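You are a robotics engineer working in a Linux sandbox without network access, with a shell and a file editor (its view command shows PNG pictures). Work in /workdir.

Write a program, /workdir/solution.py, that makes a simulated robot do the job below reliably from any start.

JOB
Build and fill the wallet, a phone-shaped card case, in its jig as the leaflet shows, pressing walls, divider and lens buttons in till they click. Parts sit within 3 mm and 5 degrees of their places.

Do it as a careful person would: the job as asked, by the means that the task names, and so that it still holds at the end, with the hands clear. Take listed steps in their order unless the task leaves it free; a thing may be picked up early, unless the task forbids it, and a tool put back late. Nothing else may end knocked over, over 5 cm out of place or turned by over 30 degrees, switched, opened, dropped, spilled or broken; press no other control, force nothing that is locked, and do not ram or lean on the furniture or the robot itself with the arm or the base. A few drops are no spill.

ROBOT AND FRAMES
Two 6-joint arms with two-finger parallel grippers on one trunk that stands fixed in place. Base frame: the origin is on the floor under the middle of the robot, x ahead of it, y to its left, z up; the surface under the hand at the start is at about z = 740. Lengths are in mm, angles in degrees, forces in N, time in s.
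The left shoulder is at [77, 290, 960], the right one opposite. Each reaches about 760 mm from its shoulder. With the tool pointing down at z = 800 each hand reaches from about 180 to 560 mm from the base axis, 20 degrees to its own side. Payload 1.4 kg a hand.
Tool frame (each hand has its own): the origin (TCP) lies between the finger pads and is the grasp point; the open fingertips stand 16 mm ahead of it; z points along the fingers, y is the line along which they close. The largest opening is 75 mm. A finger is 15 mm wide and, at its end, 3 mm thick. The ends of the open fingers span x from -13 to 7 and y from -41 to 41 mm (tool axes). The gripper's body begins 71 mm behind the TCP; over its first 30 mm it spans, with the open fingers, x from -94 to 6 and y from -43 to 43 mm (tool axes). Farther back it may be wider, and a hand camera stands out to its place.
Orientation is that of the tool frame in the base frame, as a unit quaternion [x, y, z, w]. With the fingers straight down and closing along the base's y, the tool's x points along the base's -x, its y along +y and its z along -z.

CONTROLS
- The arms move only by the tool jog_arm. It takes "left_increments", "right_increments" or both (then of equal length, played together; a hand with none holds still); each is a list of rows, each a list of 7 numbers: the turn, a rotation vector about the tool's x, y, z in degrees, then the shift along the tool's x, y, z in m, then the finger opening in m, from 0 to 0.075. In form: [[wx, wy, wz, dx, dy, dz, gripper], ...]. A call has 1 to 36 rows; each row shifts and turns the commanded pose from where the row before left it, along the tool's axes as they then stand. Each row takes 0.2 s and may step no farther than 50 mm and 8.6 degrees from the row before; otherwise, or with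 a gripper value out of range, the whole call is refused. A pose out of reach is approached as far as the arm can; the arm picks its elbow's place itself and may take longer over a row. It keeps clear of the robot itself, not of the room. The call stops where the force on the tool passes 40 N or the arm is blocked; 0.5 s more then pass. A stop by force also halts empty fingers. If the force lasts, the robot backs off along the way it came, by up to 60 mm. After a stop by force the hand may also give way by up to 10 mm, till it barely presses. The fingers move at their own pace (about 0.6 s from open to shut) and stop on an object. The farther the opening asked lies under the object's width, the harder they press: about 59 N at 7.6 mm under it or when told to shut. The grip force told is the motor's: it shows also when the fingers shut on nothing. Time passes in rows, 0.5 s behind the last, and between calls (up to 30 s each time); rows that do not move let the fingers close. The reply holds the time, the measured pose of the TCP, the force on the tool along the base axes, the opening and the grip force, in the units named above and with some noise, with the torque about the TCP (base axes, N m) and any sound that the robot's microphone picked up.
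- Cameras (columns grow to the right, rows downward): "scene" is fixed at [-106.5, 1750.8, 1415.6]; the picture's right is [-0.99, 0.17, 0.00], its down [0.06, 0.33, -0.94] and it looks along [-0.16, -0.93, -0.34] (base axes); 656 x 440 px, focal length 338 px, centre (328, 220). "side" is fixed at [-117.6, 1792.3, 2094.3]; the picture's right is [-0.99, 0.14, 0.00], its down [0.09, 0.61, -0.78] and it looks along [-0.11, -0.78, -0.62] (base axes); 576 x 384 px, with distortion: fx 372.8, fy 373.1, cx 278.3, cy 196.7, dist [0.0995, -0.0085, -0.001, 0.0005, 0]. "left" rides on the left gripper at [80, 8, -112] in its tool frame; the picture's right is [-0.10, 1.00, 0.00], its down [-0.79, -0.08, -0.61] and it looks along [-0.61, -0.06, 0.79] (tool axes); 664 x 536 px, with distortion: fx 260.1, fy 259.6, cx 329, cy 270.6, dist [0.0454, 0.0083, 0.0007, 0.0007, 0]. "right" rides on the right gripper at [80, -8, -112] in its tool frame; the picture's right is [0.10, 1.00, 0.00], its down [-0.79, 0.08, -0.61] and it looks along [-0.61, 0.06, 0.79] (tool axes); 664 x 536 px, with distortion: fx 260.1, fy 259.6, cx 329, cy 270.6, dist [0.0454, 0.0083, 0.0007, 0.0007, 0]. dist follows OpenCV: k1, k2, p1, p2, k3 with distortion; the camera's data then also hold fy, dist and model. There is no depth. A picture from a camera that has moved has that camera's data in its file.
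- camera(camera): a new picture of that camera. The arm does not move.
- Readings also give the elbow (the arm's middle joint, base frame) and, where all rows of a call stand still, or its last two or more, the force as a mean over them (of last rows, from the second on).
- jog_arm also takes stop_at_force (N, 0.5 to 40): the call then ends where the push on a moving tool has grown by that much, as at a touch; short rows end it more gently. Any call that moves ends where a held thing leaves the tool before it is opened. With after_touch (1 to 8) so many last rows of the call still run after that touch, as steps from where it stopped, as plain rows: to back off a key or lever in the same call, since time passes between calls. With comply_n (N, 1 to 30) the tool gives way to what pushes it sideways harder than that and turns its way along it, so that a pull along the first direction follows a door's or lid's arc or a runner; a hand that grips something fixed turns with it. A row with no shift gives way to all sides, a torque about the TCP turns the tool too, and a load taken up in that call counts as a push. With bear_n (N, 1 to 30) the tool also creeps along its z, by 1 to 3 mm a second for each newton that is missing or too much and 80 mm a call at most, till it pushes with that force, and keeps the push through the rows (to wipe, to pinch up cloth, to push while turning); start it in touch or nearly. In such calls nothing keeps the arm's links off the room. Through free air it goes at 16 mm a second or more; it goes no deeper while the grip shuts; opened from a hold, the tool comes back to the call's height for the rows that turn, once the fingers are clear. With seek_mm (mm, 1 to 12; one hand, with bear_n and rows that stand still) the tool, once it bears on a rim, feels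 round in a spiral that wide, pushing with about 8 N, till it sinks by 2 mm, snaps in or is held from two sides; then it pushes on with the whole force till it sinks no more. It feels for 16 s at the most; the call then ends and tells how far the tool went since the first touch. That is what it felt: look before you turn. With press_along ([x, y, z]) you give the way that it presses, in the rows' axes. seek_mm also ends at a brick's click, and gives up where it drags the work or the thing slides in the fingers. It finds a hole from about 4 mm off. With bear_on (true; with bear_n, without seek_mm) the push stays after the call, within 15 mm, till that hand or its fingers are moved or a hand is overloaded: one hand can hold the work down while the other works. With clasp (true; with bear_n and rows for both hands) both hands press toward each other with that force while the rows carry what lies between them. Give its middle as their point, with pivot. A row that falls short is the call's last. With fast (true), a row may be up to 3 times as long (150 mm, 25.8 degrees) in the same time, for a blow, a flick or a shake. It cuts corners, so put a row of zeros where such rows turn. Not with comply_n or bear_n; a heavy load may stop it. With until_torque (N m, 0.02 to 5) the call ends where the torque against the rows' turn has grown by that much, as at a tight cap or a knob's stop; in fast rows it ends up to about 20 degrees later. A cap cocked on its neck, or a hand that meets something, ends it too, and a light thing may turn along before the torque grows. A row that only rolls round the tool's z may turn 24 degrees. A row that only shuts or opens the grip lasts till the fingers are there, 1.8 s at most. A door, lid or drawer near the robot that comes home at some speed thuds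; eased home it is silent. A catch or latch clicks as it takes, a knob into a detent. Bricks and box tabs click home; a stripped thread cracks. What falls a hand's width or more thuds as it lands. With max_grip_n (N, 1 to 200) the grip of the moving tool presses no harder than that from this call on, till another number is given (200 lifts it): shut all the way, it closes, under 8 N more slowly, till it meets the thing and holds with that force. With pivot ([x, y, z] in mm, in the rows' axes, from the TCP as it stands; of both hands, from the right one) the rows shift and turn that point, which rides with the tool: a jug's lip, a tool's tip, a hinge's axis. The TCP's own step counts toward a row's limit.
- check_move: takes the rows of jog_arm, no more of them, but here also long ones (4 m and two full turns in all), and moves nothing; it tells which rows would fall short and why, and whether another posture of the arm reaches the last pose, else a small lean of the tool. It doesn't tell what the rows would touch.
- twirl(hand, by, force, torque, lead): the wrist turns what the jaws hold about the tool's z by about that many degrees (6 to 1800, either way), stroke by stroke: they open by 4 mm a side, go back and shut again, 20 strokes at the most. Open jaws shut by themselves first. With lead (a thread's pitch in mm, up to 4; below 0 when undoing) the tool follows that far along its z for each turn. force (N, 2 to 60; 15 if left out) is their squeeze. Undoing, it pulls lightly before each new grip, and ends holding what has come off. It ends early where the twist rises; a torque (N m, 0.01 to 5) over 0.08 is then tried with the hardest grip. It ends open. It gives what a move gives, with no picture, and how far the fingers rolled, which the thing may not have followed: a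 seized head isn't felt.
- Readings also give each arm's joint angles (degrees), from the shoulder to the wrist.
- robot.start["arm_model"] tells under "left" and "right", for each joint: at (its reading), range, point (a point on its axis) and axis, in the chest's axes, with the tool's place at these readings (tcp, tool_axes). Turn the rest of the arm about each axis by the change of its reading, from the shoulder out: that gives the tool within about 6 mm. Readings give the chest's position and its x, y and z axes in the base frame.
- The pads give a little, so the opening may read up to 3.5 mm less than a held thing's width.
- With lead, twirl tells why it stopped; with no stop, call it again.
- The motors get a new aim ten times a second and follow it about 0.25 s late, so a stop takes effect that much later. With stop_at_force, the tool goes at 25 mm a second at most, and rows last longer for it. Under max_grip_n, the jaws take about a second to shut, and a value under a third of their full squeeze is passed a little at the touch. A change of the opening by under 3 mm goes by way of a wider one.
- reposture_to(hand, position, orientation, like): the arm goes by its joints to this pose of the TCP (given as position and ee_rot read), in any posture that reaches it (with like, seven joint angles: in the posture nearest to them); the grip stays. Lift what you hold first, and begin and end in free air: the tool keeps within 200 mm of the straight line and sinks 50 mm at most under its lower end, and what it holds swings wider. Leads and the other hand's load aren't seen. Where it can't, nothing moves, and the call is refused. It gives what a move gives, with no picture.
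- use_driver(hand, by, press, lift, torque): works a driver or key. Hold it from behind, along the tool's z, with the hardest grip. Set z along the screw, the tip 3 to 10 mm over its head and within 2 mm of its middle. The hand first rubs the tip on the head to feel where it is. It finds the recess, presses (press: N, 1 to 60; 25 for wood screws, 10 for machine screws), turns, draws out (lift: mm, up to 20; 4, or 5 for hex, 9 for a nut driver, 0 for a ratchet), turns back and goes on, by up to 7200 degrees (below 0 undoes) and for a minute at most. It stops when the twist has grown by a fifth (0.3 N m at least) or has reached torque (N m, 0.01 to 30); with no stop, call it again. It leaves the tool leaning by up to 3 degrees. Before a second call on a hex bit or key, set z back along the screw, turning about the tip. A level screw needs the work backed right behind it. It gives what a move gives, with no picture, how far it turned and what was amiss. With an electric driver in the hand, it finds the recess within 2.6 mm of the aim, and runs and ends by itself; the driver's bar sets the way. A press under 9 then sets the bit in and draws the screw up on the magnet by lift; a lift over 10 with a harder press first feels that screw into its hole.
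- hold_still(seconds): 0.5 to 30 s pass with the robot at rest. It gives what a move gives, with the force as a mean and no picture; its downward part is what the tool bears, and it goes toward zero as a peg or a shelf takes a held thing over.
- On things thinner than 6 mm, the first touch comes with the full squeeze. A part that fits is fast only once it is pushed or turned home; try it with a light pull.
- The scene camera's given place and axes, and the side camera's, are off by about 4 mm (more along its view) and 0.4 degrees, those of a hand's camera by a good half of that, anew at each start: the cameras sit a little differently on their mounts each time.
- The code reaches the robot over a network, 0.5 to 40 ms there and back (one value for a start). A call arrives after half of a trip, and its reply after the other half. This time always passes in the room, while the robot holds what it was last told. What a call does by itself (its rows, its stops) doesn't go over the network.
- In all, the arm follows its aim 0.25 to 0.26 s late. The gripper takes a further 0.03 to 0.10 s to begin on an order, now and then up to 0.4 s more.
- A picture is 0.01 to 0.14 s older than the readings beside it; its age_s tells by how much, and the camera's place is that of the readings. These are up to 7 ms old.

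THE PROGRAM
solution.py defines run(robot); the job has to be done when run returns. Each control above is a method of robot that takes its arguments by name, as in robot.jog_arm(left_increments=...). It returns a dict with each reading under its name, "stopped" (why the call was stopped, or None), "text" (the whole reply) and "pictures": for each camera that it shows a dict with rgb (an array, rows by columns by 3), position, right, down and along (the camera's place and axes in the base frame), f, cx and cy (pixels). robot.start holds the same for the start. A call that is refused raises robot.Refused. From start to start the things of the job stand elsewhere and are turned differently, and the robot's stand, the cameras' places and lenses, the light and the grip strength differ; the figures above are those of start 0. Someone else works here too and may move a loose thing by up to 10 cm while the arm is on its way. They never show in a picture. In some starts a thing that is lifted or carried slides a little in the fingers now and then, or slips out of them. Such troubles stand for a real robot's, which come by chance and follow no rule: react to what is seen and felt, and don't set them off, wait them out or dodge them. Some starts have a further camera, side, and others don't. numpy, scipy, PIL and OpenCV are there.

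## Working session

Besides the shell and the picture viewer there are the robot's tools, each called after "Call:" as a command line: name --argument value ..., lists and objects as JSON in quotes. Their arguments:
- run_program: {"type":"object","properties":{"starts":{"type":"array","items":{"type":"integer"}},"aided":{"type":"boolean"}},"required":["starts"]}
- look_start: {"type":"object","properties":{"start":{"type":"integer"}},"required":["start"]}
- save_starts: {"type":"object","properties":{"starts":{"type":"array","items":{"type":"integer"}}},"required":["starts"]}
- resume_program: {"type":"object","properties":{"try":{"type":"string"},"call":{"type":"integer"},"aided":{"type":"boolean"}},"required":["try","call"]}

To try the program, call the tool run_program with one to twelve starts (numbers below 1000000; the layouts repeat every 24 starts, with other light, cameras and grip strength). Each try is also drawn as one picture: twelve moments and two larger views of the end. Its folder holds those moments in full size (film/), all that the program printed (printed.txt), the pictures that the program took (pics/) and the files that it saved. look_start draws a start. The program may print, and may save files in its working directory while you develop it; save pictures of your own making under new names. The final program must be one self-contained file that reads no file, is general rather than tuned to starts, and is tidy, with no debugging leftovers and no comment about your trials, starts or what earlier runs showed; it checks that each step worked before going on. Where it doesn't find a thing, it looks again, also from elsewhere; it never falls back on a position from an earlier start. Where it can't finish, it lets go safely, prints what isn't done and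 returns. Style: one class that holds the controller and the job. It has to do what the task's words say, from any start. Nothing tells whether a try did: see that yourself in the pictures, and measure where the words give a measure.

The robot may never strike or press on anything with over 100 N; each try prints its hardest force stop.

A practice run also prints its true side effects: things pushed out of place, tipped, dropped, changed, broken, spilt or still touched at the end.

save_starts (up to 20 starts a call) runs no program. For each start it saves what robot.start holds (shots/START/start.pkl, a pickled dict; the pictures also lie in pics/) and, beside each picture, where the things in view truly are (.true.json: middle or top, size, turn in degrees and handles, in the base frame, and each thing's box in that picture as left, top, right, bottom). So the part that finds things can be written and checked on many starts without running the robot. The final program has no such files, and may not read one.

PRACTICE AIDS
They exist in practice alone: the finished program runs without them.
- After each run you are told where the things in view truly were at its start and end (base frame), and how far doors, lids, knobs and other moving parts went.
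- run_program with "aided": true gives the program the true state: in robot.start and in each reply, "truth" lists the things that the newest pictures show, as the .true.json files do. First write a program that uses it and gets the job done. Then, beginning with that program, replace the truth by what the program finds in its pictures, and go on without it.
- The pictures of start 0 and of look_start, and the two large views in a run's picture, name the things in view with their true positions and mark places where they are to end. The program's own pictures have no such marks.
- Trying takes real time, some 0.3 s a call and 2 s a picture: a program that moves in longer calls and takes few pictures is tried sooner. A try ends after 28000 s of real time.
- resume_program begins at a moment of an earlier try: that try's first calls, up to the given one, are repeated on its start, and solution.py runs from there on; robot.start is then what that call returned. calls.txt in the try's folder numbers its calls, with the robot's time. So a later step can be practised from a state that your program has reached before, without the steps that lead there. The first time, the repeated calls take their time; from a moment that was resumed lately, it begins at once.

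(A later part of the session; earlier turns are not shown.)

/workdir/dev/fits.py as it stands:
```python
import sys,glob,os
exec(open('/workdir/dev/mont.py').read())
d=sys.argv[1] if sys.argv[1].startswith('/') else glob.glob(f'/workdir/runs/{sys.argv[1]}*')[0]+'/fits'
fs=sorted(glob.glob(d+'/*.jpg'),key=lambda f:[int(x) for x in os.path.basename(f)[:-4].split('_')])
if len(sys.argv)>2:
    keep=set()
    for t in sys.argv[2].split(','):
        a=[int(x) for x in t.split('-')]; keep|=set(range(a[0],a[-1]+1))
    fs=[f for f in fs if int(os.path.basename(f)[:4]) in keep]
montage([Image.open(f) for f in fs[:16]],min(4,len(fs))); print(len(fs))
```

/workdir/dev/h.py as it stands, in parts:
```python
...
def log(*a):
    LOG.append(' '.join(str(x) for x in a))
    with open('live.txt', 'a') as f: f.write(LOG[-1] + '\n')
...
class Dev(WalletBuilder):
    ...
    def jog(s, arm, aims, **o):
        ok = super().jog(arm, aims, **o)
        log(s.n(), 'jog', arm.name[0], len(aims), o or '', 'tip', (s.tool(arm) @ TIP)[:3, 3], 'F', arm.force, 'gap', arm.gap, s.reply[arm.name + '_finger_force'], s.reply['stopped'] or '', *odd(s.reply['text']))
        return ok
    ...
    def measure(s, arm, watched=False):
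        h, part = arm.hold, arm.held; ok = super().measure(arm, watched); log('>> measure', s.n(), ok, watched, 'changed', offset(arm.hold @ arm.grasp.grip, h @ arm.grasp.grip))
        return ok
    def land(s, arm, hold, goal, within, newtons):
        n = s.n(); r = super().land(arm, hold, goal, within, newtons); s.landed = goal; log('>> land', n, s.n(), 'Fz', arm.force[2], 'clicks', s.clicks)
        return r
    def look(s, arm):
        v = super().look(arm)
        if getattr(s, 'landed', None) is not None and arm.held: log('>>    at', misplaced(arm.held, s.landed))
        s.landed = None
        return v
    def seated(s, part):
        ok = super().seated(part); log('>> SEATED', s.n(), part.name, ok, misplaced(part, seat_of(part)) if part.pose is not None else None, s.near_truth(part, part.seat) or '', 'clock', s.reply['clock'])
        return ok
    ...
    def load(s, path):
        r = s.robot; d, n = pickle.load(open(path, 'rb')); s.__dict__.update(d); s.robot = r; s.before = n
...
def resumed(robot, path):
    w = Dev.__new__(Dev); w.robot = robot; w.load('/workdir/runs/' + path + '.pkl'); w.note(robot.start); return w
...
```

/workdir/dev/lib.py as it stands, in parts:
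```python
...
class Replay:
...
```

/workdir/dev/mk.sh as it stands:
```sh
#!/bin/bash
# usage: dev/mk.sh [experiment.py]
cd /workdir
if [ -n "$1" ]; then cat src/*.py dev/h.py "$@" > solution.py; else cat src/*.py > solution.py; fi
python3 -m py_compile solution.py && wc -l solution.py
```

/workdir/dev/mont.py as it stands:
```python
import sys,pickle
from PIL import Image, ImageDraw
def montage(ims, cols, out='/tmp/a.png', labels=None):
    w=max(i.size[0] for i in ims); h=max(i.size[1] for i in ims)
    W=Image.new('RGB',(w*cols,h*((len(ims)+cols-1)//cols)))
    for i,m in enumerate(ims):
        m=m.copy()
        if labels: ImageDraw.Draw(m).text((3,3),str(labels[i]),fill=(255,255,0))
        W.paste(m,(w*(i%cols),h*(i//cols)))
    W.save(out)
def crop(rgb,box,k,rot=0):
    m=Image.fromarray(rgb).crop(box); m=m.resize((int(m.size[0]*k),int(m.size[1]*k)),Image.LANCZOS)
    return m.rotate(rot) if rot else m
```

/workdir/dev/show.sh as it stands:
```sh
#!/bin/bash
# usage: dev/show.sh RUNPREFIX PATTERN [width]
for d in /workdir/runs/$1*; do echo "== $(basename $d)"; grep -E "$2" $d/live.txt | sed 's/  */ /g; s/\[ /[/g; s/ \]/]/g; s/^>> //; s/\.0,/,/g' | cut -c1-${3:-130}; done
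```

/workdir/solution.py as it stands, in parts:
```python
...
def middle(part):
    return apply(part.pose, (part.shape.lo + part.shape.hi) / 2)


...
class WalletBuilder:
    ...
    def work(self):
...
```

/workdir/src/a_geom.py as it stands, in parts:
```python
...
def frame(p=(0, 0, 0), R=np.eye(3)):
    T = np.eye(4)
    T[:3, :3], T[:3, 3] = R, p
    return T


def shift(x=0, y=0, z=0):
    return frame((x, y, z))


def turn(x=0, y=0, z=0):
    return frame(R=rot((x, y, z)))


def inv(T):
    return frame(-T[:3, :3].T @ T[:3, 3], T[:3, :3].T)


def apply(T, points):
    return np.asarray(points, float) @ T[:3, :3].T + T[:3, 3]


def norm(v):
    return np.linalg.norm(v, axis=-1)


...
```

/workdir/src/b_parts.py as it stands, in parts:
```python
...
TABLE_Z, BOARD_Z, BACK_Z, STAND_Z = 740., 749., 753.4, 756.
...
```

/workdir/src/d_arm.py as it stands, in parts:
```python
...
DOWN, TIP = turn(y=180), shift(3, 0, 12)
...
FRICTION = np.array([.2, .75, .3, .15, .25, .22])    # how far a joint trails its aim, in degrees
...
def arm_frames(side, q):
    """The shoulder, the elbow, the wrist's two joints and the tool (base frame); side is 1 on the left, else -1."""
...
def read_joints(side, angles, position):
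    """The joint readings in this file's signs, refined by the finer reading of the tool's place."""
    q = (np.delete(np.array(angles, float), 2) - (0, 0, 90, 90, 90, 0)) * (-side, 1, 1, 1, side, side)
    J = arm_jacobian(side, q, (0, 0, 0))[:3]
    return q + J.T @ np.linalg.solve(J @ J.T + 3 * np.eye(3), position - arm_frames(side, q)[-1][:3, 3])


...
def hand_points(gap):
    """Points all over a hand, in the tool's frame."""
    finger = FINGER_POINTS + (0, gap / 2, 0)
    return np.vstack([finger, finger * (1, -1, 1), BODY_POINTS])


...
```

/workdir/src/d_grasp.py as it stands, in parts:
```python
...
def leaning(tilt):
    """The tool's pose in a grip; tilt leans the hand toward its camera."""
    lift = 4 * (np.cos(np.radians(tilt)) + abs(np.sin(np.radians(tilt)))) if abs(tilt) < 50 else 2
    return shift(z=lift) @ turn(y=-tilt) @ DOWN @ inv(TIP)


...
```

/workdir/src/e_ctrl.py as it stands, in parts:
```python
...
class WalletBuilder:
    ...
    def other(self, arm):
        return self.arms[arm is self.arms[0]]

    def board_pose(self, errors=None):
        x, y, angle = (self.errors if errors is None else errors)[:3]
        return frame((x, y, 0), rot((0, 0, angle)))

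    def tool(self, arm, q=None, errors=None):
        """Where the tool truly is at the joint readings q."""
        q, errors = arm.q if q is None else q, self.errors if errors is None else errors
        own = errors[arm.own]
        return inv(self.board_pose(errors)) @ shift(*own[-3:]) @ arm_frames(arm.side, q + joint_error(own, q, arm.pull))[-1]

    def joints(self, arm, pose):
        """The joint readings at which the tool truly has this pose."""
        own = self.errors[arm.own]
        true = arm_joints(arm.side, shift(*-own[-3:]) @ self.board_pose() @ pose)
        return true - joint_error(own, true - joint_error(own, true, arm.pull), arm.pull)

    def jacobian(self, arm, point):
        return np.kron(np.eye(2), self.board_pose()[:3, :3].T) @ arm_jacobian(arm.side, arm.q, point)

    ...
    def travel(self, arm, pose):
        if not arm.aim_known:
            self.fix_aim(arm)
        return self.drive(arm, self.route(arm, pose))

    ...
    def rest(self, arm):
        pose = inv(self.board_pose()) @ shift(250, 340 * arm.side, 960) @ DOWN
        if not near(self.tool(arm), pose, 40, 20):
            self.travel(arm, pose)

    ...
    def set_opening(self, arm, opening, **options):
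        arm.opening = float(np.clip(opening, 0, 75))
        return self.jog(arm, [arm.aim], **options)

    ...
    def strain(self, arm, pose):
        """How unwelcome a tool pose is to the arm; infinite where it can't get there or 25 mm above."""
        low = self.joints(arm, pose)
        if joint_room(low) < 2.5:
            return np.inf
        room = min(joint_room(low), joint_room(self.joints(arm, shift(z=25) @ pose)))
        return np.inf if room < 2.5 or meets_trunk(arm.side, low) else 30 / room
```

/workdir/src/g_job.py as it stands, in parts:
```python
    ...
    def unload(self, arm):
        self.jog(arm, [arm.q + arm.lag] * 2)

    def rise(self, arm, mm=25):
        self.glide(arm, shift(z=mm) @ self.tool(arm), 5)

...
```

View /workdir/runs/021_start3/film.png

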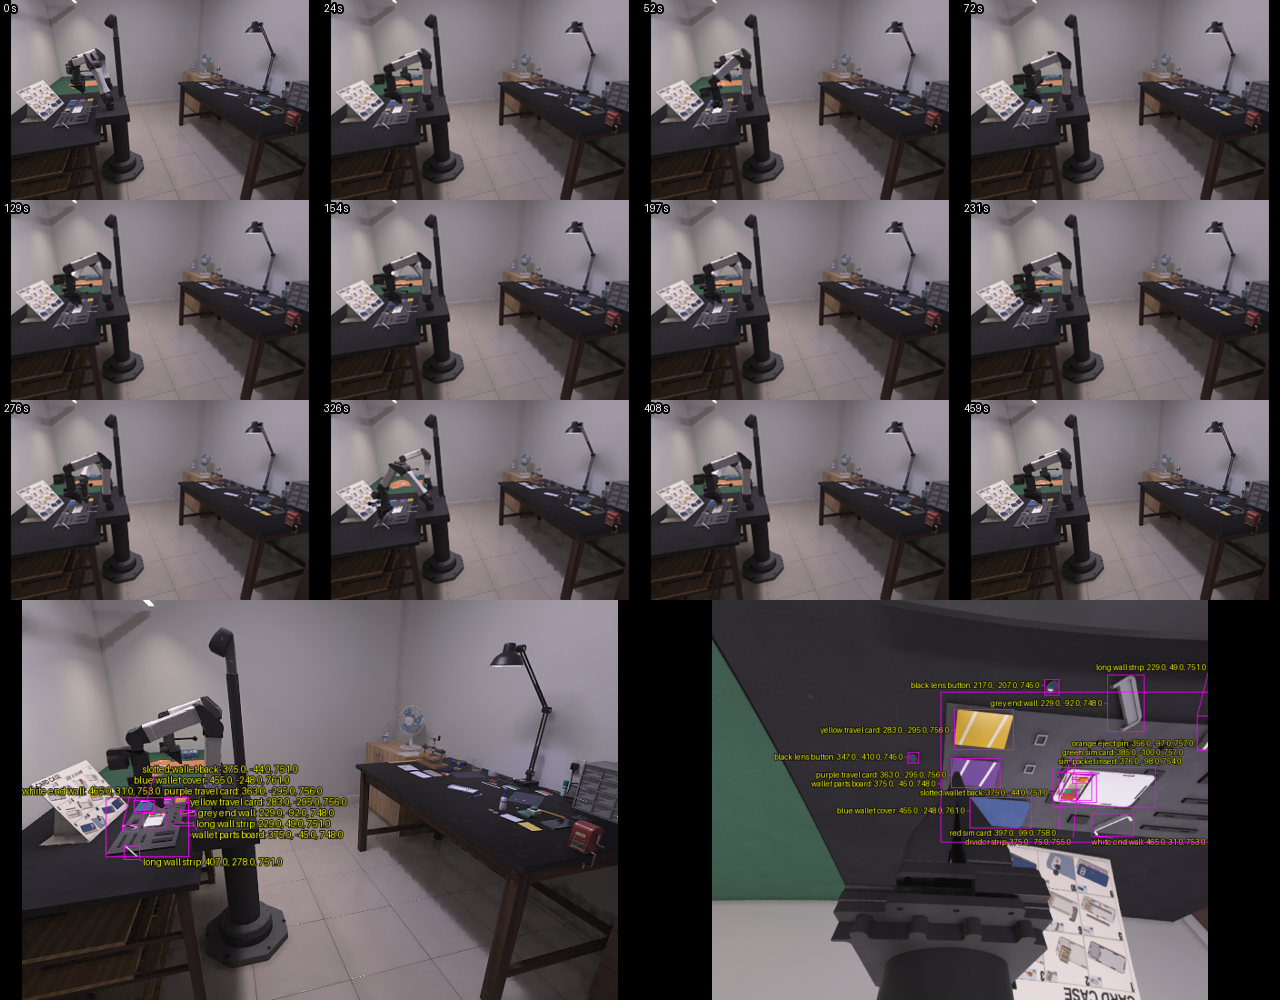

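```bash
cd /workdir && cat > dev/trk.py <<'E'
import pickle,sys,glob
d=glob.glob(f'/workdir/runs/{sys.argv[1]}*')[0]
st,c=pickle.load(open(d+'/calls.pkl','rb'))
lo,hi=(int(x) for x in sys.argv[3].split('-')) if len(sys.argv)>3 else (0,9999)
last={}
for i,x in enumerate(c):
    seen={}
    for t in x[2].get('truth') or []:
        if any(k in t['name'] for k in sys.argv[2].split(',')):
            seen.setdefault(t['name'],[]).append(([int(v) for v in t['centre']],int(t['yaw']),t['tilt']))
    for n,v in seen.items():
        if last.get(n)!=v and lo<=i+1<=hi: print(i+1,x[0][:3],n[:10],str(v).replace(' ',''))
        last[n]=v
E
python3 dev/trk.py 021_start3 sim,pin,back 84-260; python3 dev/fits.py 021_start3 91-243
```

```text
84 jog red sim ca [([392,-98,759],-90,1)]
86 jog red sim ca [([392,-98,756],-90,0)]
87 jog sim pocket [([374,-99,754],-90,0)]
98 jog green sim  [([287,-44,757],-90,0)]
100 jog green sim  [([287,-44,777],-90,0)]
102 jog green sim  [([372,-99,776],-90,13)]
104 jog green sim  [([372,-97,764],-90,13)]
106 jog green sim  [([371,-97,764],-90,13)]
107 jog green sim  [([372,-97,763],-90,13)]
109 jog green sim  [([372,-97,765],-90,13)]
110 jog green sim  [([372,-98,766],-90,13)]
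111 jog green sim  [([373,-98,766],-90,13)]
112 jog green sim  [([374,-95,769],-90,12)]
113 jog green sim  [([372,-97,765],-90,13)]
115 jog green sim  [([373,-97,763],-90,13)]
117 jog green sim  [([373,-96,766],-90,12)]
119 jog green sim  [([373,-98,768],-90,12)]
120 jog green sim  [([374,-98,768],-90,12)]
122 jog green sim  [([375,-96,768],-90,12)]
123 jog green sim  [([374,-96,768],-90,12)]
124 jog green sim  [([372,-96,767],-90,13)]
125 jog green sim  [([373,-97,766],-90,12)]
127 jog green sim  [([372,-97,762],-90,13)]
129 jog green sim  [([372,-97,757],-90,6)]
142 jog orange eje [([289,-103,757],-89,1)]
144 jog orange eje [([289,-102,780],-89,1)]
146 jog orange eje [([355,-96,772],-89,1)]
148 jog orange eje [([356,-97,763],-89,1)]
149 jog orange eje [([355,-96,763],-89,1)]
151 jog orange eje [([357,-96,763],-89,1)]
152 jog orange eje [([357,-98,762],-90,1)]
154 jog orange eje [([357,-95,763],-90,1)]
155 jog orange eje [([357,-98,764],-90,1)]
157 jog orange eje [([357,-97,762],-90,1)]
158 jog orange eje [([355,-98,762],-90,1)]
159 jog orange eje [([356,-96,763],-90,1)]
161 jog orange eje [([356,-97,763],-90,1)]
163 jog orange eje [([355,-98,759],-90,1)]
165 jog sim pocket [([376,-99,754],-90,0)]
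165 jog red sim ca [([397,-100,758],-94,175)]
165 jog green sim  [([385,-98,757],-96,1)]
165 jog orange eje [([356,-98,756],-90,0)]
166 jog green sim  [([385,-98,758],-96,1)]
166 jog orange eje [([356,-98,757],-90,0)]
211 jog sim pocket [([376,-98,754],-90,0)]
211 jog red sim ca [([397,-99,758],-94,175)]
211 jog green sim  [([385,-98,757],-96,1)]
211 jog orange eje [([356,-97,756],-90,0)]
211 jog slotted wa [([375,-44,751],-90,0)]
215 jog red sim ca [([397,-99,758],-93,175)]
215 jog green sim  [([385,-100,757],-94,0)]
215 jog orange eje [([356,-97,757],-90,0)]
226 jog orange eje [([356,-97,756],-90,0)]
227 jog red sim ca [([397,-99,758],-92,175)]
227 jog orange eje [([356,-97,757],-90,0)]
237 jog orange eje [([356,-97,756],-90,0)]
239 jog orange eje [([356,-97,757],-90,0)]
249 jog orange eje [([356,-97,756],-90,0)]
250 jog orange eje [([356,-97,757],-90,0)]
18
```

View /tmp/a.png

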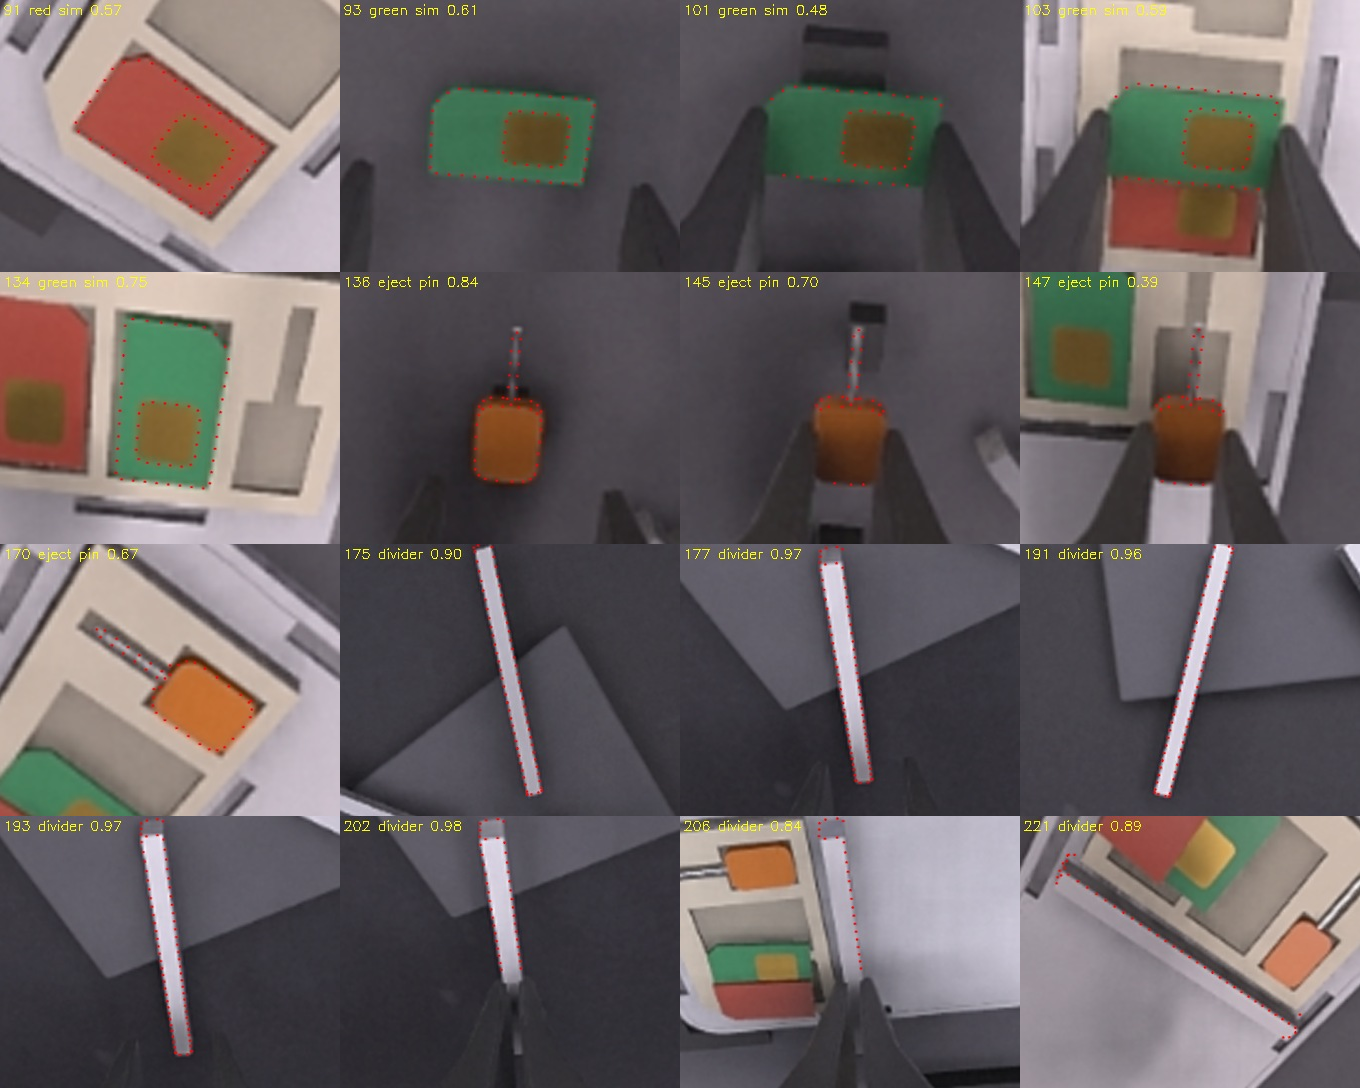

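```bash
cd /workdir && cat > dev/seg.sh <<'E'
#!/bin/bash
# usage: dev/seg.sh RUN FROM TO [width]
d=$(ls -d /workdir/runs/$1* | head -1)
awk -v a=$2 -v b=$3 '$1 ~ /^[0-9]+$/ {n=$1} n>=a && n<=b' $d/live.txt | sed 's/  */ /g; s/\[ /[/g; s/ \]/]/g; s/\.0,/,/g; s/ trust / /; s/ innov / /; s/max_grip_n/g/' | cut -c1-${4:-120}
E
chmod +x dev/seg.sh; dev/seg.sh 021_start7 37 51; python3 dev/trk.py 021_start7 insert 36-52; dev/seg.sh 021_start3 176 187;  dev/seg.sh 021_start3 161 166
```

```text
37 jog r 14 tip [0.09 82.45 778.57] F [1.2 1.7 0.4] gap 49.2 0.1 
38 look r 0.66 [2.65 -0.41 -0.44 0.15 -0.38 0.01]
 refit insert 1 share 0.70 n 213 moved [0.23 -0.14 -0.01 0. -0.02 0.12]
39 jog r 3 tip [2.02 81.4 766.71] F [-3.5 -2.4 0.5] gap 49.2 0.0 
40 look r 0.66 [0.1 0.48 0.51 0.15 -0.03 0.06]
41 jog r 9 tip [1.5 81.33 762.4] F [0.4 0.7 0.1] gap 49.2 0.0 
42 jog r 9 tip [2.56 79.99 758.67] F [-1. -0.8 -0.7] gap 49.2 0.1 
43 jog r 9 tip [1.09 81.51 760.51] F [-1.4 -1. -0.5] gap 49.2 0.0 
44 jog r 9 tip [0.47 83.57 769.03] F [-8.1 -1.9 0.6] gap 49.2 0.1 
45 jog r 9 tip [0.99 81.92 761.37] F [0.1 0.3 -0.9] gap 49.2 0.0 
46 jog r 9 tip [0.67 81.72 765.25] F [-4. -1.7 0.3] gap 49.2 0.2 
47 look r 0.65 [0.35 0.37 -0.17 0.03 0.06 -0.01]
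 converge True 7 0.68
48 jog r 1 {'g': 6} tip [-0.71 84.31 769.12] F [-3.6 -1.4 0.2] gap 0.0 0.0 
49 jog r 1 {'g': 30} tip [-0.71 84.31 769.12] F [-3.7 -1.1 0.6] gap 0.0 0.0 
50 jog r 1 tip [0.08 83.67 765.77] F [2.9 1.2 -0.1] gap 48.6 0.1 
51 jog r 7 tip [-0.11 83.19 787.75] F [1.1 0.4 -1.5] gap 48.6 0.0 
>> took 51 False gap 48.6 
48 jog sim pocket [([547,-45,759],-1,5)]
50 jog sim pocket [([546,-45,758],-1,22)]
176 jog l 27 tip [-315.09 104.75 778.43] F [-0.1 0.4 1.3] gap 17.2 0.0 
177 look l 0.82 [1.1 0.65 1.25 0.18 -0.1 0.13]
 refit divider 1 share 0.97 n 69 moved [0.94 -0.35 -0.15 -0.26 -0.45 -0.03]
178 jog l 4 tip [-313.66 103.63 763.] F [-1.5 -0.2 0.1] gap 17.2 0.0 
179 look l 0.88 [-0.1 -0.02 0.13 -0.01 0.03 0.09]
180 jog l 9 tip [-312.15 104.04 761.42] F [1.7 0. -1.2] gap 17.2 0.1 
181 look l 0.88 [-0.86 -0.64 -0.76 -0.17 0.08 0.09]
182 jog l 9 tip [-312.49 106.18 761.86] F [1.7 -0.3 -1.2] gap 17.2 0.0 
183 look l 0.87 [0.74 -0.06 0.07 -0.02 -0.02 -0.1]
 converge True 4 0.76
184 jog l 1 {'g': 6} tip [-311.96 106.83 763.48] F [-0.6 -0.7 -0.1] gap 0.0 26.0 
185 jog l 1 {'g': 50} tip [-311.96 106.83 763.48] F [-0.6 -0.9 0.2] gap 0.0 26.3 
186 jog l 1 tip [-311.74 106.93 763.49] F [-0.1 0.7 1.7] gap 17.0 0.0 
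187 jog l 7 tip [-311.58 106.36 787.75] F [-0.4 1. -1.2] gap 17.0 0.1 
>> took 187 False gap 17.0 
161 jog r 9 tip [44.47 -18.55 765.6] F [-0.2 0.4 -0.7] gap 9.1 18.1 
162 look r 0.70 [0.08 0.24 -0.07 0.02 0. -0.05]
 converge True 15 0.67
163 jog r 5 tip [45.81 -19.24 761.24] F [-2.6 -1.8 3.5] gap 9.1 18.2 
>> land 147 163 Fz 3.5 clicks 0
164 look r 0.70 [-0.52 0.12 0.59 0.08 0.08 0.]
>> at [-0.64 0.57 0.54 0.06 0.05 -0.09]
165 jog r 1 tip [44.42 -18.26 761.93] F [-0.1 -0.2 1.8] gap 19.1 0.0 
166 jog r 7 tip [44.43 -17.35 786.62] F [-1. 0. -0.9] gap 19.1 0.0 
```

```bash
cd /workdir && cat dev/lib.py | head -30; cat > dev/jt.py <<'E'
import sys,pickle,glob
sys.path.insert(0,'/workdir/dev')
from lib import *
d=glob.glob(f'/workdir/runs/{sys.argv[1]}*')[0]; arm=sys.argv[2]; side=1 if arm=='left' else -1
st,c=pickle.load(open(d+'/calls.pkl','rb'))
a,b=(int(x) for x in sys.argv[3].split('-'))
np.set_printoptions(suppress=True,precision=2,linewidth=200)
for i in range(a,b+1):
    n,kw,r,_=c[i-1]
    print(i,n[:3],r['clock'],read_joints(side,r[arm+'_joint angles'],r[arm+'_position']),r[arm+'_position'],r[arm+'_force'],r[arm+'_finger_gap'])
E
python3 dev/jt.py 021_start7 right 44-50; python3 dev/jt.py 021_start3 left 180-186;  python3 dev/jt.py 021_start3 right 161-165
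```

```text
import glob,pickle,json,time,os
exec(compile("".join(open(f).read() for f in sorted(glob.glob("/workdir/src/*.py"))),"src","exec"))
exec(open('/workdir/dev/mont.py').read())
np.set_printoptions(suppress=True,linewidth=200,precision=2)
def overlay(view,things,others,k=2,c=None,w=100,gam=.7):
    im=np.array(Image.fromarray(np.clip((view.rgb/255.)**gam*255,0,255).astype(np.uint8)).resize([int(x*k) for x in view.size],Image.LANCZOS))
    for i,t in enumerate(things):
        e=visible_edges(view,t,others)
        for p in (project(view,apply(t.pose,e.points))+.5)*k-.5:
            cv2.circle(im,(int(round(p[0]*8)),int(round(p[1]*8))),5,[(255,0,0),(0,255,0),(0,255,255)][i%3],-1,cv2.LINE_AA,3)
    im=Image.fromarray(im)
    return im if c is None else im.crop([int(k*x) for x in (c[0]-w,c[1]-w*.75,c[0]+w,c[1]+w*.75)])
class Fake:
    def __init__(s,start): s.start=start; s.pic=None
    def camera(s,camera): return s.pic or s.start
def start_of(n): return pickle.load(open(f'/workdir/shots/{n}/start.pkl','rb'))
def truth_of(n):
    T={}
    for f in glob.glob(f'/workdir/shots/{n}/pics/*.true.json'):
        for t in json.load(open(f))['things']: T[t['name'],tuple(t['centre'])]=t
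    return list(T.values())
def load_run(run):
    d=glob.glob(f'/workdir/runs/{run}*')[0]
    S,C=pickle.load(open(d+'/calls.pkl','rb'))
    fs=[f for f in sorted(glob.glob(d+'/pics/*.png'),key=lambda f:int(os.path.basename(f).split('_')[0])) if not os.path.basename(f).startswith('000')]
    class Lazy(dict):
        def __missing__(s,k): return np.array(Image.open(s['file']).convert('RGB'))
    for c in S.get('pictures',{}): S['pictures'][c]=Lazy(S['pictures'][c],file=f'{d}/pics/000_{c}.png')
    cams=[c for c in C if c[0]=='camera']
    for c,f in zip(cams,fs[-len(cams):]):
44 jog 120.0 [ 23.23  71.42 -52.1  -33.11  26.51  65.3 ] [560.2, -43.5, 781.6] [-8.1, -1.9, 0.6] 49.2
45 jog 122.3 [ 23.28  71.94 -51.47 -33.78  26.39  65.5 ] [558.6, -44.0, 773.9] [0.1, 0.3, -0.9] 49.2
46 jog 124.7 [ 23.29  71.67 -51.81 -33.2   26.5   65.4 ] [558.4, -43.7, 777.8] [-4.0, -1.7, 0.3] 49.2
180 jog 342.5 [ -4.11  44.62   0.07 -47.53  13.    71.91] [479.0, 266.5, 772.4] [1.7, 0.0, -1.2] 17.2
161 jog 302.7 [ 38.97  33.73  18.37 -59.05   5.89  50.4 ] [355.0, -82.8, 778.6] [-0.2, 0.4, -0.7] 9.1Traceback (most recent call last):
  File "/workdir/dev/jt.py", line 10, in <module>
    print(i,n[:3],r['clock'],read_joints(side,r[arm+'_joint angles'],r[arm+'_position']),r[arm+'_position'],r[arm+'_force'],r[arm+'_finger_gap'])
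                  ~^^^^^^^^^
KeyError: 'clock'
Traceback (most recent call last):
  File "/workdir/dev/jt.py", line 10, in <module>
    print(i,n[:3],r['clock'],read_joints(side,r[arm+'_joint angles'],r[arm+'_position']),r[arm+'_position'],r[arm+'_force'],r[arm+'_finger_gap'])
                  ~^^^^^^^^^
KeyError: 'clock'
Traceback (most recent call last):
  File "/workdir/dev/jt.py", line 10, in <module>
    print(i,n[:3],r['clock'],read_joints(side,r[arm+'_joint angles'],r[arm+'_position']),r[arm+'_position'],r[arm+'_force'],r[arm+'_finger_gap'])
                  ~^^^^^^^^^
KeyError: 'clock'
```

```bash
cd /workdir && cat > dev/jt.py <<'E'
import sys,pickle,glob
sys.path.insert(0,'/workdir/dev')
from lib import *
d=glob.glob(f'/workdir/runs/{sys.argv[1]}*')[0]; arm=sys.argv[2]; side=1 if arm=='left' else -1
st,c=pickle.load(open(d+'/calls.pkl','rb'))
a,b=(int(x) for x in sys.argv[3].split('-'))
def cam(p): return frame(p['position'],Rotation.from_matrix(np.array([p['right'],p['down'],p['along']]).T).as_matrix())
M=inv(arm_frames(side,read_joints(side,st[arm+'_joint angles'],st[arm+'_position']))[-1])@cam(st['pictures'][arm])
for i in range(a,b+1):
    n,kw,r,_=c[i-1]
    if n=='camera':
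        if arm in r['pictures']: print(i,'cam',(cam(r['pictures'][arm])@inv(M))[:3,3])
    else: print(i,n[:3],r['clock'],read_joints(side,r[arm+'_joint angles'],r[arm+'_position']),r[arm+'_position'],r[arm+'_force'],r[arm+'_finger_gap'])
E
python3 dev/jt.py 021_start7 right 46-50; python3 dev/jt.py 021_start3 left 180-186;  python3 dev/jt.py 021_start3 right 161-165
```

```text
46 jog 124.7 [ 23.29  71.67 -51.81 -33.2   26.5   65.4 ] [558.4, -43.7, 777.8] [-4.0, -1.7, 0.3] 49.2
47 cam [558.09 -43.28 777.94]
48 jog 128.4 [ 23.33  71.65 -52.6  -32.96  26.61  65.39] [560.5, -42.0, 781.9] [-3.6, -1.4, 0.2] 0.0
49 jog 129.1 [ 23.33  71.65 -52.6  -32.96  26.61  65.39] [560.5, -42.0, 781.9] [-3.7, -1.1, 0.6] 0.0
50 jog 130.3 [ 23.28  72.1  -52.78 -32.88  26.6   65.4 ] [559.9, -42.8, 778.5] [2.9, 1.2, -0.1] 48.6
180 jog 342.5 [ -4.11  44.62   0.07 -47.53  13.    71.91] [479.0, 266.5, 772.4] [1.7, 0.0, -1.2] 17.2
181 cam [478.77 266.18 772.27]
182 jog 344.9 [ -4.15  44.35   0.23 -48.2   12.98  71.8 ] [481.6, 266.0, 773.7] [1.7, -0.3, -1.2] 17.2
183 cam [481.42 265.7  773.74]
184 jog 346.5 [ -4.16  44.16   0.16 -48.12  13.08  71.8 ] [482.3, 266.2, 775.3] [-0.6, -0.7, -0.1] 0.0
185 jog 347.2 [ -4.16  44.16   0.16 -48.12  13.08  71.8 ] [482.3, 266.2, 775.3] [-0.6, -0.9, 0.2] 0.0
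186 jog 348.2 [ -4.19  44.17   0.15 -48.13  13.1   71.8 ] [482.4, 266.0, 775.3] [-0.1, 0.7, 1.7] 17.0
161 jog 302.7 [ 38.97  33.73  18.37 -59.05   5.89  50.4 ] [355.0, -82.8, 778.6] [-0.2, 0.4, -0.7] 9.1
162 cam [354.51 -81.88 778.88]
163 jog 304.4 [ 38.86  34.59  18.13 -58.98   5.98  50.4 ] [354.2, -84.0, 774.2] [-2.6, -1.8, 3.5] 9.1
164 cam [353.68 -83.48 774.53]
165 jog 305.4 [ 38.97  34.54  18.19 -59.32   5.79  50.31] [355.0, -83.1, 774.3] [-0.1, -0.2, 1.8] 19.1
```

```bash
cd /workdir
cat > dev/e15.py <<'E'
def experiment(robot):
    w = resumed(robot, '021_start3/k0')
    for arm, spot in ((w.arms[1], (110, -75)), (w.arms[0], (-115, -70))):
        w.rest(w.other(arm))
        for gap, tilts in ((0, (-30, -15, 0, 15, 30, 45)), (24, (0, 30))):
            for tilt in tilts:
                arm.opening = gap
                pose, tips = shift(*spot, BOARD_Z) @ turn(z=90) @ leaning(tilt), inv(leaning(tilt))
                if w.strain(arm, pose) == np.inf: continue
                w.travel(arm, shift(z=12) @ pose); w.look(arm)
                w.land(arm, tips, shift(z=-1.5) @ pose @ tips, (3, 3, 5), 1)
                w.look(arm); T = w.tool(arm); F = arm.force[2]
                w.unload(arm); w.look(arm); U = w.tool(arm)
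                log('>> TOUCH', arm.name, gap, tilt, 'down', -T[2, :3], 'h %.2f' % (T[2, 3] - BOARD_Z), 'model gap %.2f' % (apply(T, hand_points(gap))[:, 2].min() - BOARD_Z),
                    'F', F, 'unloaded %.2f' % (apply(U, hand_points(gap))[:, 2].min() - BOARD_Z), arm.force[2])
                w.rise(arm)
    arm = w.arms[0]
    for g, o in ((200, 10), (200, 40), (2, 10), (2, 40), (1, 44), (200, 48), (200, 50)):
        t = w.reply['clock']; w.set_opening(arm, o, max_grip_n=g); log('>> OPEN', g, o, arm.gap, '%.1f' % (w.reply['clock'] - t))
E
dev/mk.sh dev/e15.py; grep KEEP runs/021_start3/live.txt
```

```text
1926 solution.py
KEEP k0 36
KEEP k1 66
KEEP k2 91
KEEP k3 134
KEEP k4 170
```

Call:
resume_program --try "021_start3" --call 36

```text
start 3: the program ran to its end; ended at 228 s after 138 calls; force stops 0; side effects: none; picture: runs/022_start3/film.png
truly, at the start (base frame, mm): sim pocket insert middle [459.0, -45.0, 759.0], turned 0.0 degrees; red sim card middle [287.0, 10.0, 756.0], turned -90.0 degrees; green sim card middle [287.0, -45.0, 756.0], turned -90.0 degrees; orange eject pin middle [287.0, -103.0, 757.0], turned -90.0 degrees; yellow travel card middle [283.0, -295.0, 756.0], turned -90.0 degrees; purple travel card middle [363.0, -295.0, 756.0], turned -90.0 degrees; blue wallet cover middle [455.0, -248.0, 761.0], turned -90.0 degrees; long wall strip middle [229.0, 49.0, 751.0], turned -175.0 degrees; long wall strip middle [407.0, 278.0, 751.0], turned -54.0 degrees; white end wall middle [465.0, 31.0, 753.0], turned -130.0 degrees; grey end wall middle [229.0, -92.0, 748.0], turned -51.0 degrees; divider strip middle [479.0, 261.0, 753.0], turned 159.0 degrees; black lens button middle [217.0, -207.0, 745.0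], turned 160.0 degrees; black lens button middle [347.0, -410.0, 745.0], turned -74.0 degrees; slotted wallet back middle [375.0, -45.0, 751.0], turned -90.0 degrees; wallet parts board middle [375.0, -45.0, 748.0], turned -90.0 degrees
truly, at the end (base frame, mm): sim pocket insert middle [459.0, -45.0, 759.0], turned 0.0 degrees; red sim card middle [287.0, 10.0, 756.0], turned -90.0 degrees; green sim card middle [287.0, -45.0, 756.0], turned -90.0 degrees; orange eject pin middle [287.0, -103.0, 757.0], turned -90.0 degrees; yellow travel card middle [283.0, -295.0, 756.0], turned -90.0 degrees; purple travel card middle [363.0, -295.0, 756.0], turned -90.0 degrees; blue wallet cover middle [455.0, -248.0, 761.0], turned -90.0 degrees; long wall strip middle [228.0, 49.0, 751.0], turned -175.0 degrees; long wall strip middle [407.0, 278.0, 751.0], turned -54.0 degrees; white end wall middle [465.0, 31.0, 753.0], turned -130.0 degrees; grey end wall middle [229.0, -92.0, 748.0], turned -50.0 degrees; divider strip middle [479.0, 261.0, 753.0], turned 159.0 degrees; black lens button middle [217.0, -207.0, 745.0], turned 160.0 degrees; black lens button middle [347.0, -410.0, 745.0], turned -74.0 degrees; slotted wallet back middle [375.0, -45.0, 751.0], turned -90.0 degrees; wallet parts board middle [375.0, -45.0, 748.0], turned -90.0 degrees
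calls 138 real 208 s in calls 204 s
```

```bash
cd /workdir && dev/show.sh 022 'TOUCH|OPEN|Error'
```

```text
== 022_start3
TOUCH right 0 -30 down [-0.51 -0. 0.86] h 17.21 model gap 2.69 F 6.8 unloaded 2.94 0.7
TOUCH right 0 -15 down [-0.26 -0. 0.97] h 17.28 model gap 1.43 F 8.6 unloaded 1.73 1.0
TOUCH right 0 0 down [-0. 0. 1.] h 16.20 model gap 0.19 F 6.9 unloaded 0.43 1.4
TOUCH right 0 15 down [0.26 0. 0.97] h 17.49 model gap 0.23 F 7.2 unloaded 0.56 -1.9
TOUCH right 24 0 down [-0.01 -0. 1.] h 16.27 model gap 0.24 F 7.4 unloaded 0.50 -1.2
TOUCH left 0 -30 down [-0.51 0. 0.86] h 17.53 model gap 3.01 F 7.3 unloaded 3.24 0.2
TOUCH left 0 -15 down [-0.26 0. 0.97] h 17.60 model gap 1.74 F 7.5 unloaded 2.25 0.7
TOUCH left 0 0 down [-0. -0. 1.] h 16.45 model gap 0.44 F 6.5 unloaded 0.77 0.0
TOUCH left 0 15 down [0.26 -0. 0.97] h 17.71 model gap 0.44 F 8.2 unloaded 0.71 1.0
TOUCH left 24 0 down [0. 0. 1.] h 16.52 model gap 0.48 F 7.4 unloaded 0.72 1.1
OPEN 200 10 10.0 0.9
OPEN 200 40 40.0 1.1
OPEN 2 10 10.1 2.3
OPEN 2 40 40.2 1.0
OPEN 1 44 44.2 0.7
OPEN 200 48 48.2 0.7
OPEN 200 50 50.2 1.3
```

```bash
cd /workdir
cat > dev/e16.py <<'E'
def experiment(robot):
    w = resumed(robot, '021_start3/k0')
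    arm = w.arms[1]; w.rest(w.arms[0]); D = []
    rng = np.random.default_rng(0)
    for x, y, tilt in ((290, -100, 0), (420, -100, 8), (500, -60, 20), (570, -45, 30)):
        pose = inv(w.board_pose()) @ shift(x, y, 790) @ turn(z=20) @ leaning(tilt)
        w.travel(arm, pose); goal = w.joints(arm, pose); E = {1: [], -1: []}
        for s in (1, -1) * 4:
            sg = s * np.array((1, 1, -1, 1, 1, 1)); g = goal + rng.normal(0, .2, 6)
            w.jog(arm, [g - sg * a for a in (3, 3, 2, 1.3, .6, 0)]); E[s].append(arm.q - g)
        a, b = np.mean(E[1], 0), np.mean(E[-1], 0); lag = -(a + b) / 2; f = np.abs(a - b) / 2
        log('>> F', x, goal.round(), 'f', f, 'lag', lag, 'sd', np.std(np.r_[E[1] - a, E[-1] - b], 0))
        J = w.jacobian(arm, TIP[:3, 3])[:3]
        signs = np.array(list(itertools.product((-1, 1), repeat=6)))
        sway = signs * (.3 * FRICTION + .25) @ w.jacobian(arm, TIP[:3, 3]).T * (1, 1, 2, 1, 1, 1)
        sg = signs[norm(sway).argmin()]
        for name, swing, hi, lo, n, per in (('old', FRICTION + .25, 1.4, .5, 8, 2), ('own', f + .25, 1.4, .5, 8, 2), ('long', f + .25, 1.5, .6, 16, 2), ('fast', f + .25, 2, .6, 16, 1)):
            R = []
            for k in range(7):
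                g = goal + rng.normal(0, .3, 6)
                w.jog(arm, [g + lag + sg * swing * size * (-1) ** (i // per) for i, size in enumerate(np.linspace(hi, lo, n))] + [g + lag])
                R.append(arm.q - g)
            R = np.array(R); D.append((x, name, R))
            log('>> R', x, name, 'mean', R.mean(0), 'sd', R.std(0, ddof=1), 'tip', (R @ J.T).std(0, ddof=1))
    pickle.dump(D, open('D.pkl', 'wb'))
E
dev/mk.sh dev/e16.py
```

```text
1932 solution.py
```

Call:
resume_program --try "021_start3" --call 36

```text
start 3: the program ran to its end; ended at 495 s after 148 calls; force stops 0; side effects: none; picture: runs/023_start3/film.png
truly, at the start (base frame, mm): sim pocket insert middle [459.0, -45.0, 759.0], turned 0.0 degrees; red sim card middle [287.0, 10.0, 756.0], turned -90.0 degrees; green sim card middle [287.0, -45.0, 756.0], turned -90.0 degrees; orange eject pin middle [287.0, -103.0, 757.0], turned -90.0 degrees; yellow travel card middle [283.0, -295.0, 756.0], turned -90.0 degrees; purple travel card middle [363.0, -295.0, 756.0], turned -90.0 degrees; blue wallet cover middle [455.0, -248.0, 761.0], turned -90.0 degrees; long wall strip middle [229.0, 49.0, 751.0], turned -175.0 degrees; long wall strip middle [407.0, 278.0, 751.0], turned -54.0 degrees; white end wall middle [465.0, 31.0, 753.0], turned -130.0 degrees; grey end wall middle [229.0, -92.0, 748.0], turned -51.0 degrees; divider strip middle [479.0, 261.0, 753.0], turned 159.0 degrees; black lens button middle [217.0, -207.0, 745.0], turned 160.0 degrees; black lens button middle [347.0, -410.0, 745.0], turned -74.0 degrees; slotted wallet back middle [375.0, -45.0, 751.0], turned -90.0 degrees; wallet parts board middle [375.0, -45.0, 748.0], turned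 -90.0 degrees
truly, at the end (base frame, mm): sim pocket insert middle [459.0, -45.0, 759.0], turned 0.0 degrees; red sim card middle [287.0, 10.0, 756.0], turned -90.0 degrees; green sim card middle [287.0, -45.0, 756.0], turned -90.0 degrees; orange eject pin middle [287.0, -103.0, 757.0], turned -90.0 degrees; yellow travel card middle [283.0, -295.0, 756.0], turned -90.0 degrees; purple travel card middle [363.0, -295.0, 756.0], turned -90.0 degrees; blue wallet cover middle [455.0, -248.0, 761.0], turned -90.0 degrees; long wall strip middle [229.0, 49.0, 751.0], turned -175.0 degrees; long wall strip middle [407.0, 278.0, 751.0], turned -54.0 degrees; white end wall middle [465.0, 31.0, 753.0], turned -130.0 degrees; grey end wall middle [229.0, -92.0, 748.0], turned -51.0 degrees; divider strip middle [479.0, 261.0, 753.0], turned 159.0 degrees; wallet leaflet middle [671.0, -105.0, 873.0], turned -97.0 degrees; slotted wallet back middle [375.0, -45.0, 751.0], turned -90.0 degrees; wallet parts board middle [375.0, -45.0, 748.0], turned -90.0 degrees; speaker parts board middle [790.0, -45.0, 555.0], turned -90.0 degrees
calls 148 real 360 s in calls 360 s
```

```bash
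cd /workdir && dev/show.sh 023 '^>> [FR]|Error' 170
```

```text
== 023_start3
F 290 [38. 29. 21. -50. 0. -18.] f [0.25 0.64 0.45 0.24 0.32 0.31] lag [0.09 -0.06 0.09 -0.17 -0.12 0.] sd [0.08 0.13 0.19 0.17 0.1 0.1]
R 290 old mean [0.09 0.09 0.02 -0.02 -0.13 -0.01] sd [0.09 0.12 0.13 0.09 0.07 0.09] tip [0.56 0.65 0.28]
R 290 own mean [0.12 -0.01 -0.01 0.08 -0.25 0.03] sd [0.03 0.14 0.09 0.14 0.08 0.03] tip [0.19 0.26 0.68]
R 290 long mean [0.07 0.04 -0.03 0.1 -0.19 0.08] sd [0.03 0.09 0.19 0.12 0.05 0.11] tip [0.51 0.64 0.45]
R 290 fast mean [0.03 0.01 -0.01 0.2 -0.1 0.08] sd [0.08 0.07 0.08 0.11 0.1 0.07] tip [0.57 0.61 0.3]
F 420 [29. 42. -3. -48. -1. -8.] f [0.2 0.74 0.48 0.3 0.37 0.37] lag [0.02 -0.07 0.06 -0.22 0.06 0.06] sd [0.06 0.16 0.23 0.22 0.13 0.09]
R 420 old mean [0.04 0.05 0.09 -0.03 0.02 -0.03] sd [0.06 0.16 0.19 0.15 0.09 0.08] tip [0.65 1.06 1.27]
R 420 own mean [0.03 0.02 0.07 0. 0.06 0.08] sd [0.05 0.08 0.2 0.16 0.1 0.05] tip [0.36 0.61 0.42]
R 420 long mean [0.09 -0.13 0.29 -0.01 0.08 0.05] sd [0.14 0.06 0.13 0.1 0.16 0.09] tip [0.83 0.53 0.6]
R 420 fast mean [0.04 -0.17 0.28 -0.04 0.2 0.08] sd [0.06 0.07 0.13 0.11 0.09 0.09] tip [0.43 0.32 0.47]
F 500 [29. 50. -17. -54. -3. -8.] f [0.23 0.9 0.33 0.33 0.31 0.36] lag [0.04 -0.1 0.04 -0.25 -0.16 0.03] sd [0.07 0.19 0.34 0.27 0.12 0.11]
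R 500 old mean [0.12 -0.13 -0.08 0. -0.13 0.06] sd [0.03 0.12 0.27 0.15 0.1 0.08] tip [0.6 0.9 1.45]
R 500 own mean [0.09 -0.09 -0.24 0.09 -0.01 0.13] sd [0.05 0.19 0.38 0.26 0.07 0.11] tip [0.84 1.48 1.19]
R 500 long mean [-0.02 -0.02 -0.03 -0.22 0.04 0.21] sd [0.09 0.12 0.19 0.2 0.09 0.13] tip [0.76 0.81 0.79]
R 500 fast mean [-0.1 -0.11 0.1 -0.09 -0.02 0.23] sd [0.07 0.08 0.17 0.15 0.13 0.1] tip [0.73 0.34 0.7]
F 570 [27. 57. -29. -60. -3. -6.] f [0.21 0.83 0.2 0.2 0.38 0.38] lag [0.16 -0.07 0.01 -0.23 -0.29 -0.1] sd [0.03 0.19 0.32 0.32 0.12 0.06]
R 570 old mean [0.04 -0.25 0.11 -0.24 -0.12 0.07] sd [0.06 0.09 0.3 0.19 0.1 0.08] tip [0.83 1.17 1.12]
R 570 own mean [-0. -0.2 0.05 -0.29 -0.14 0.06] sd [0.07 0.13 0.25 0.19 0.17 0.11] tip [0.62 1.13 1.36]
R 570 long mean [0.06 -0.19 0.34 -0.33 -0.14 0.03] sd [0.04 0.12 0.24 0.26 0.17 0.13] tip [0.66 1.07 2.16]
R 570 fast mean [0.07 -0.08 0.31 -0.34 -0.19 -0.06] sd [0.05 0.19 0.38 0.21 0.1 0.06] tip [0.91 1.09 2.13]
```

```bash
cd /workdir && sed -n 30,60p dev/lib.py
```

```text
    for c,f in zip(cams,fs[-len(cams):]):
        h=c[1]['camera']; c[2]['pictures'][h]=Lazy(c[2]['pictures'][h],file=f)
    return d,S,C
class Replay:
    class Refused(Exception): pass
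    def __init__(s,run): s.dir,s.start,s.C=load_run(run); s.i=0; s.stop=10**9
    def __getattr__(s,name):
        def call(**kw):
            if s.i>=min(s.stop,len(s.C)): raise StopIteration
            c=s.C[s.i]; s.i+=1
            assert c[0]==name,(s.i,c[0],name)
            return c[2]
        return call
def revive(d):
    v=Record(**d); v.image=cv2.GaussianBlur(v.rgb.astype(np.float32),(0,0),.6); return v
def shown(run,name): return [revive(d) for d in pickle.load(open(glob.glob(f'/workdir/runs/{run}*')[0]+f'/show_{name}.pkl','rb'))]
def unpack(d):
    d=dict(d); d['rgb']=cv2.imdecode(d.pop('png'),1); d['hidden']=cv2.imdecode(d.pop('hid'),0); return revive(d)
SURVEYS=[0,1,2,4,6,7,8,9,11,12,15,23]
def survey_of(n):
    D=pickle.load(open(glob.glob(f'/workdir/runs/*_start{n}/survey.pkl')[-1],'rb'))
    w=WalletBuilder(Fake(start_of(n))); w.errors[:3]=D['board']
    D['views']=[unpack(v) for v in D['survey']]; D['first']=[unpack(v) for v in D['first']]
    return w,D
```

```bash
cd /workdir && cat > /tmp/rep.py <<'E'
import sys,os
exec(open('/workdir/dev/lib.py').read())
run_=sys.argv[1]; R=Replay(run_)
os.makedirs('/tmp/rep',exist_ok=True); os.makedirs('/workdir/cases',exist_ok=True); os.chdir('/tmp/rep')
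G={'__name__':'x'}; exec(compile(open(R.dir+'/solution.py').read(),'s','exec'),G)
def pack(v):
    d={k:x for k,x in vars(v).items() if k not in('rgb','image','hidden')}; d['png']=cv2.imencode('.png',v.rgb)[1]; d['hid']=cv2.imencode('.png',v.hidden)[1]; return d
class W(G['WalletBuilder']):
    def close_ups(s,place,distance=180):
        vs=super().close_ups(place,distance)
        tr=[c[2]['truth'] for c in R.C[:R.i] if c[2].get('truth')][-1]
        if distance==160 or np.hypot(*(place[:2]-(52,16)))<5:
            i=min(range(14),key=lambda i:1e9 if s.parts[i].pose is None else norm(middle(s.parts[i])-place))
            pickle.dump(dict(i=i,views=[pack(v) for v in vs],poses=[p.pose for p in s.parts],truth=tr),open(f'/workdir/cases/{run_}_{R.i:04d}.pkl','wb'))
        return vs
try: W(R).work()
except StopIteration: pass
except AssertionError as e: print('diverged',e)
print(R.i)
E
(python3 /tmp/rep.py 021_start3 & python3 /tmp/rep.py 021_start7; wait) 2>&1 | tail; ls cases | tr '\n' ' '
```

```text
Not done: divider, far long wall, near long wall, grey end wall, white end wall, yellow card, purple card, cover, far lens, near lens
252
Not done: red sim, green sim, eject pin, divider, far long wall, near long wall, grey end wall, white end wall, yellow card, purple card, cover, far lens, near lens
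277
021_start3_0066.pkl 021_start3_0091.pkl 021_start3_0134.pkl 021_start3_0170.pkl 021_start3_0221.pkl 021_start3_0232.pkl 021_start3_0243.pkl 021_start7_0085.pkl 021_start7_0117.pkl 021_start7_0133.pkl 021_start7_0149.pkl 021_start7_0165.pkl 021_start7_0175.pkl 021_start7_0196.pkl 021_start7_0215.pkl 021_start7_0225.pkl 021_start7_0235.pkl 021_start7_0254.pkl 021_start7_0264.pkl 021_start7_0274.pkl 
```

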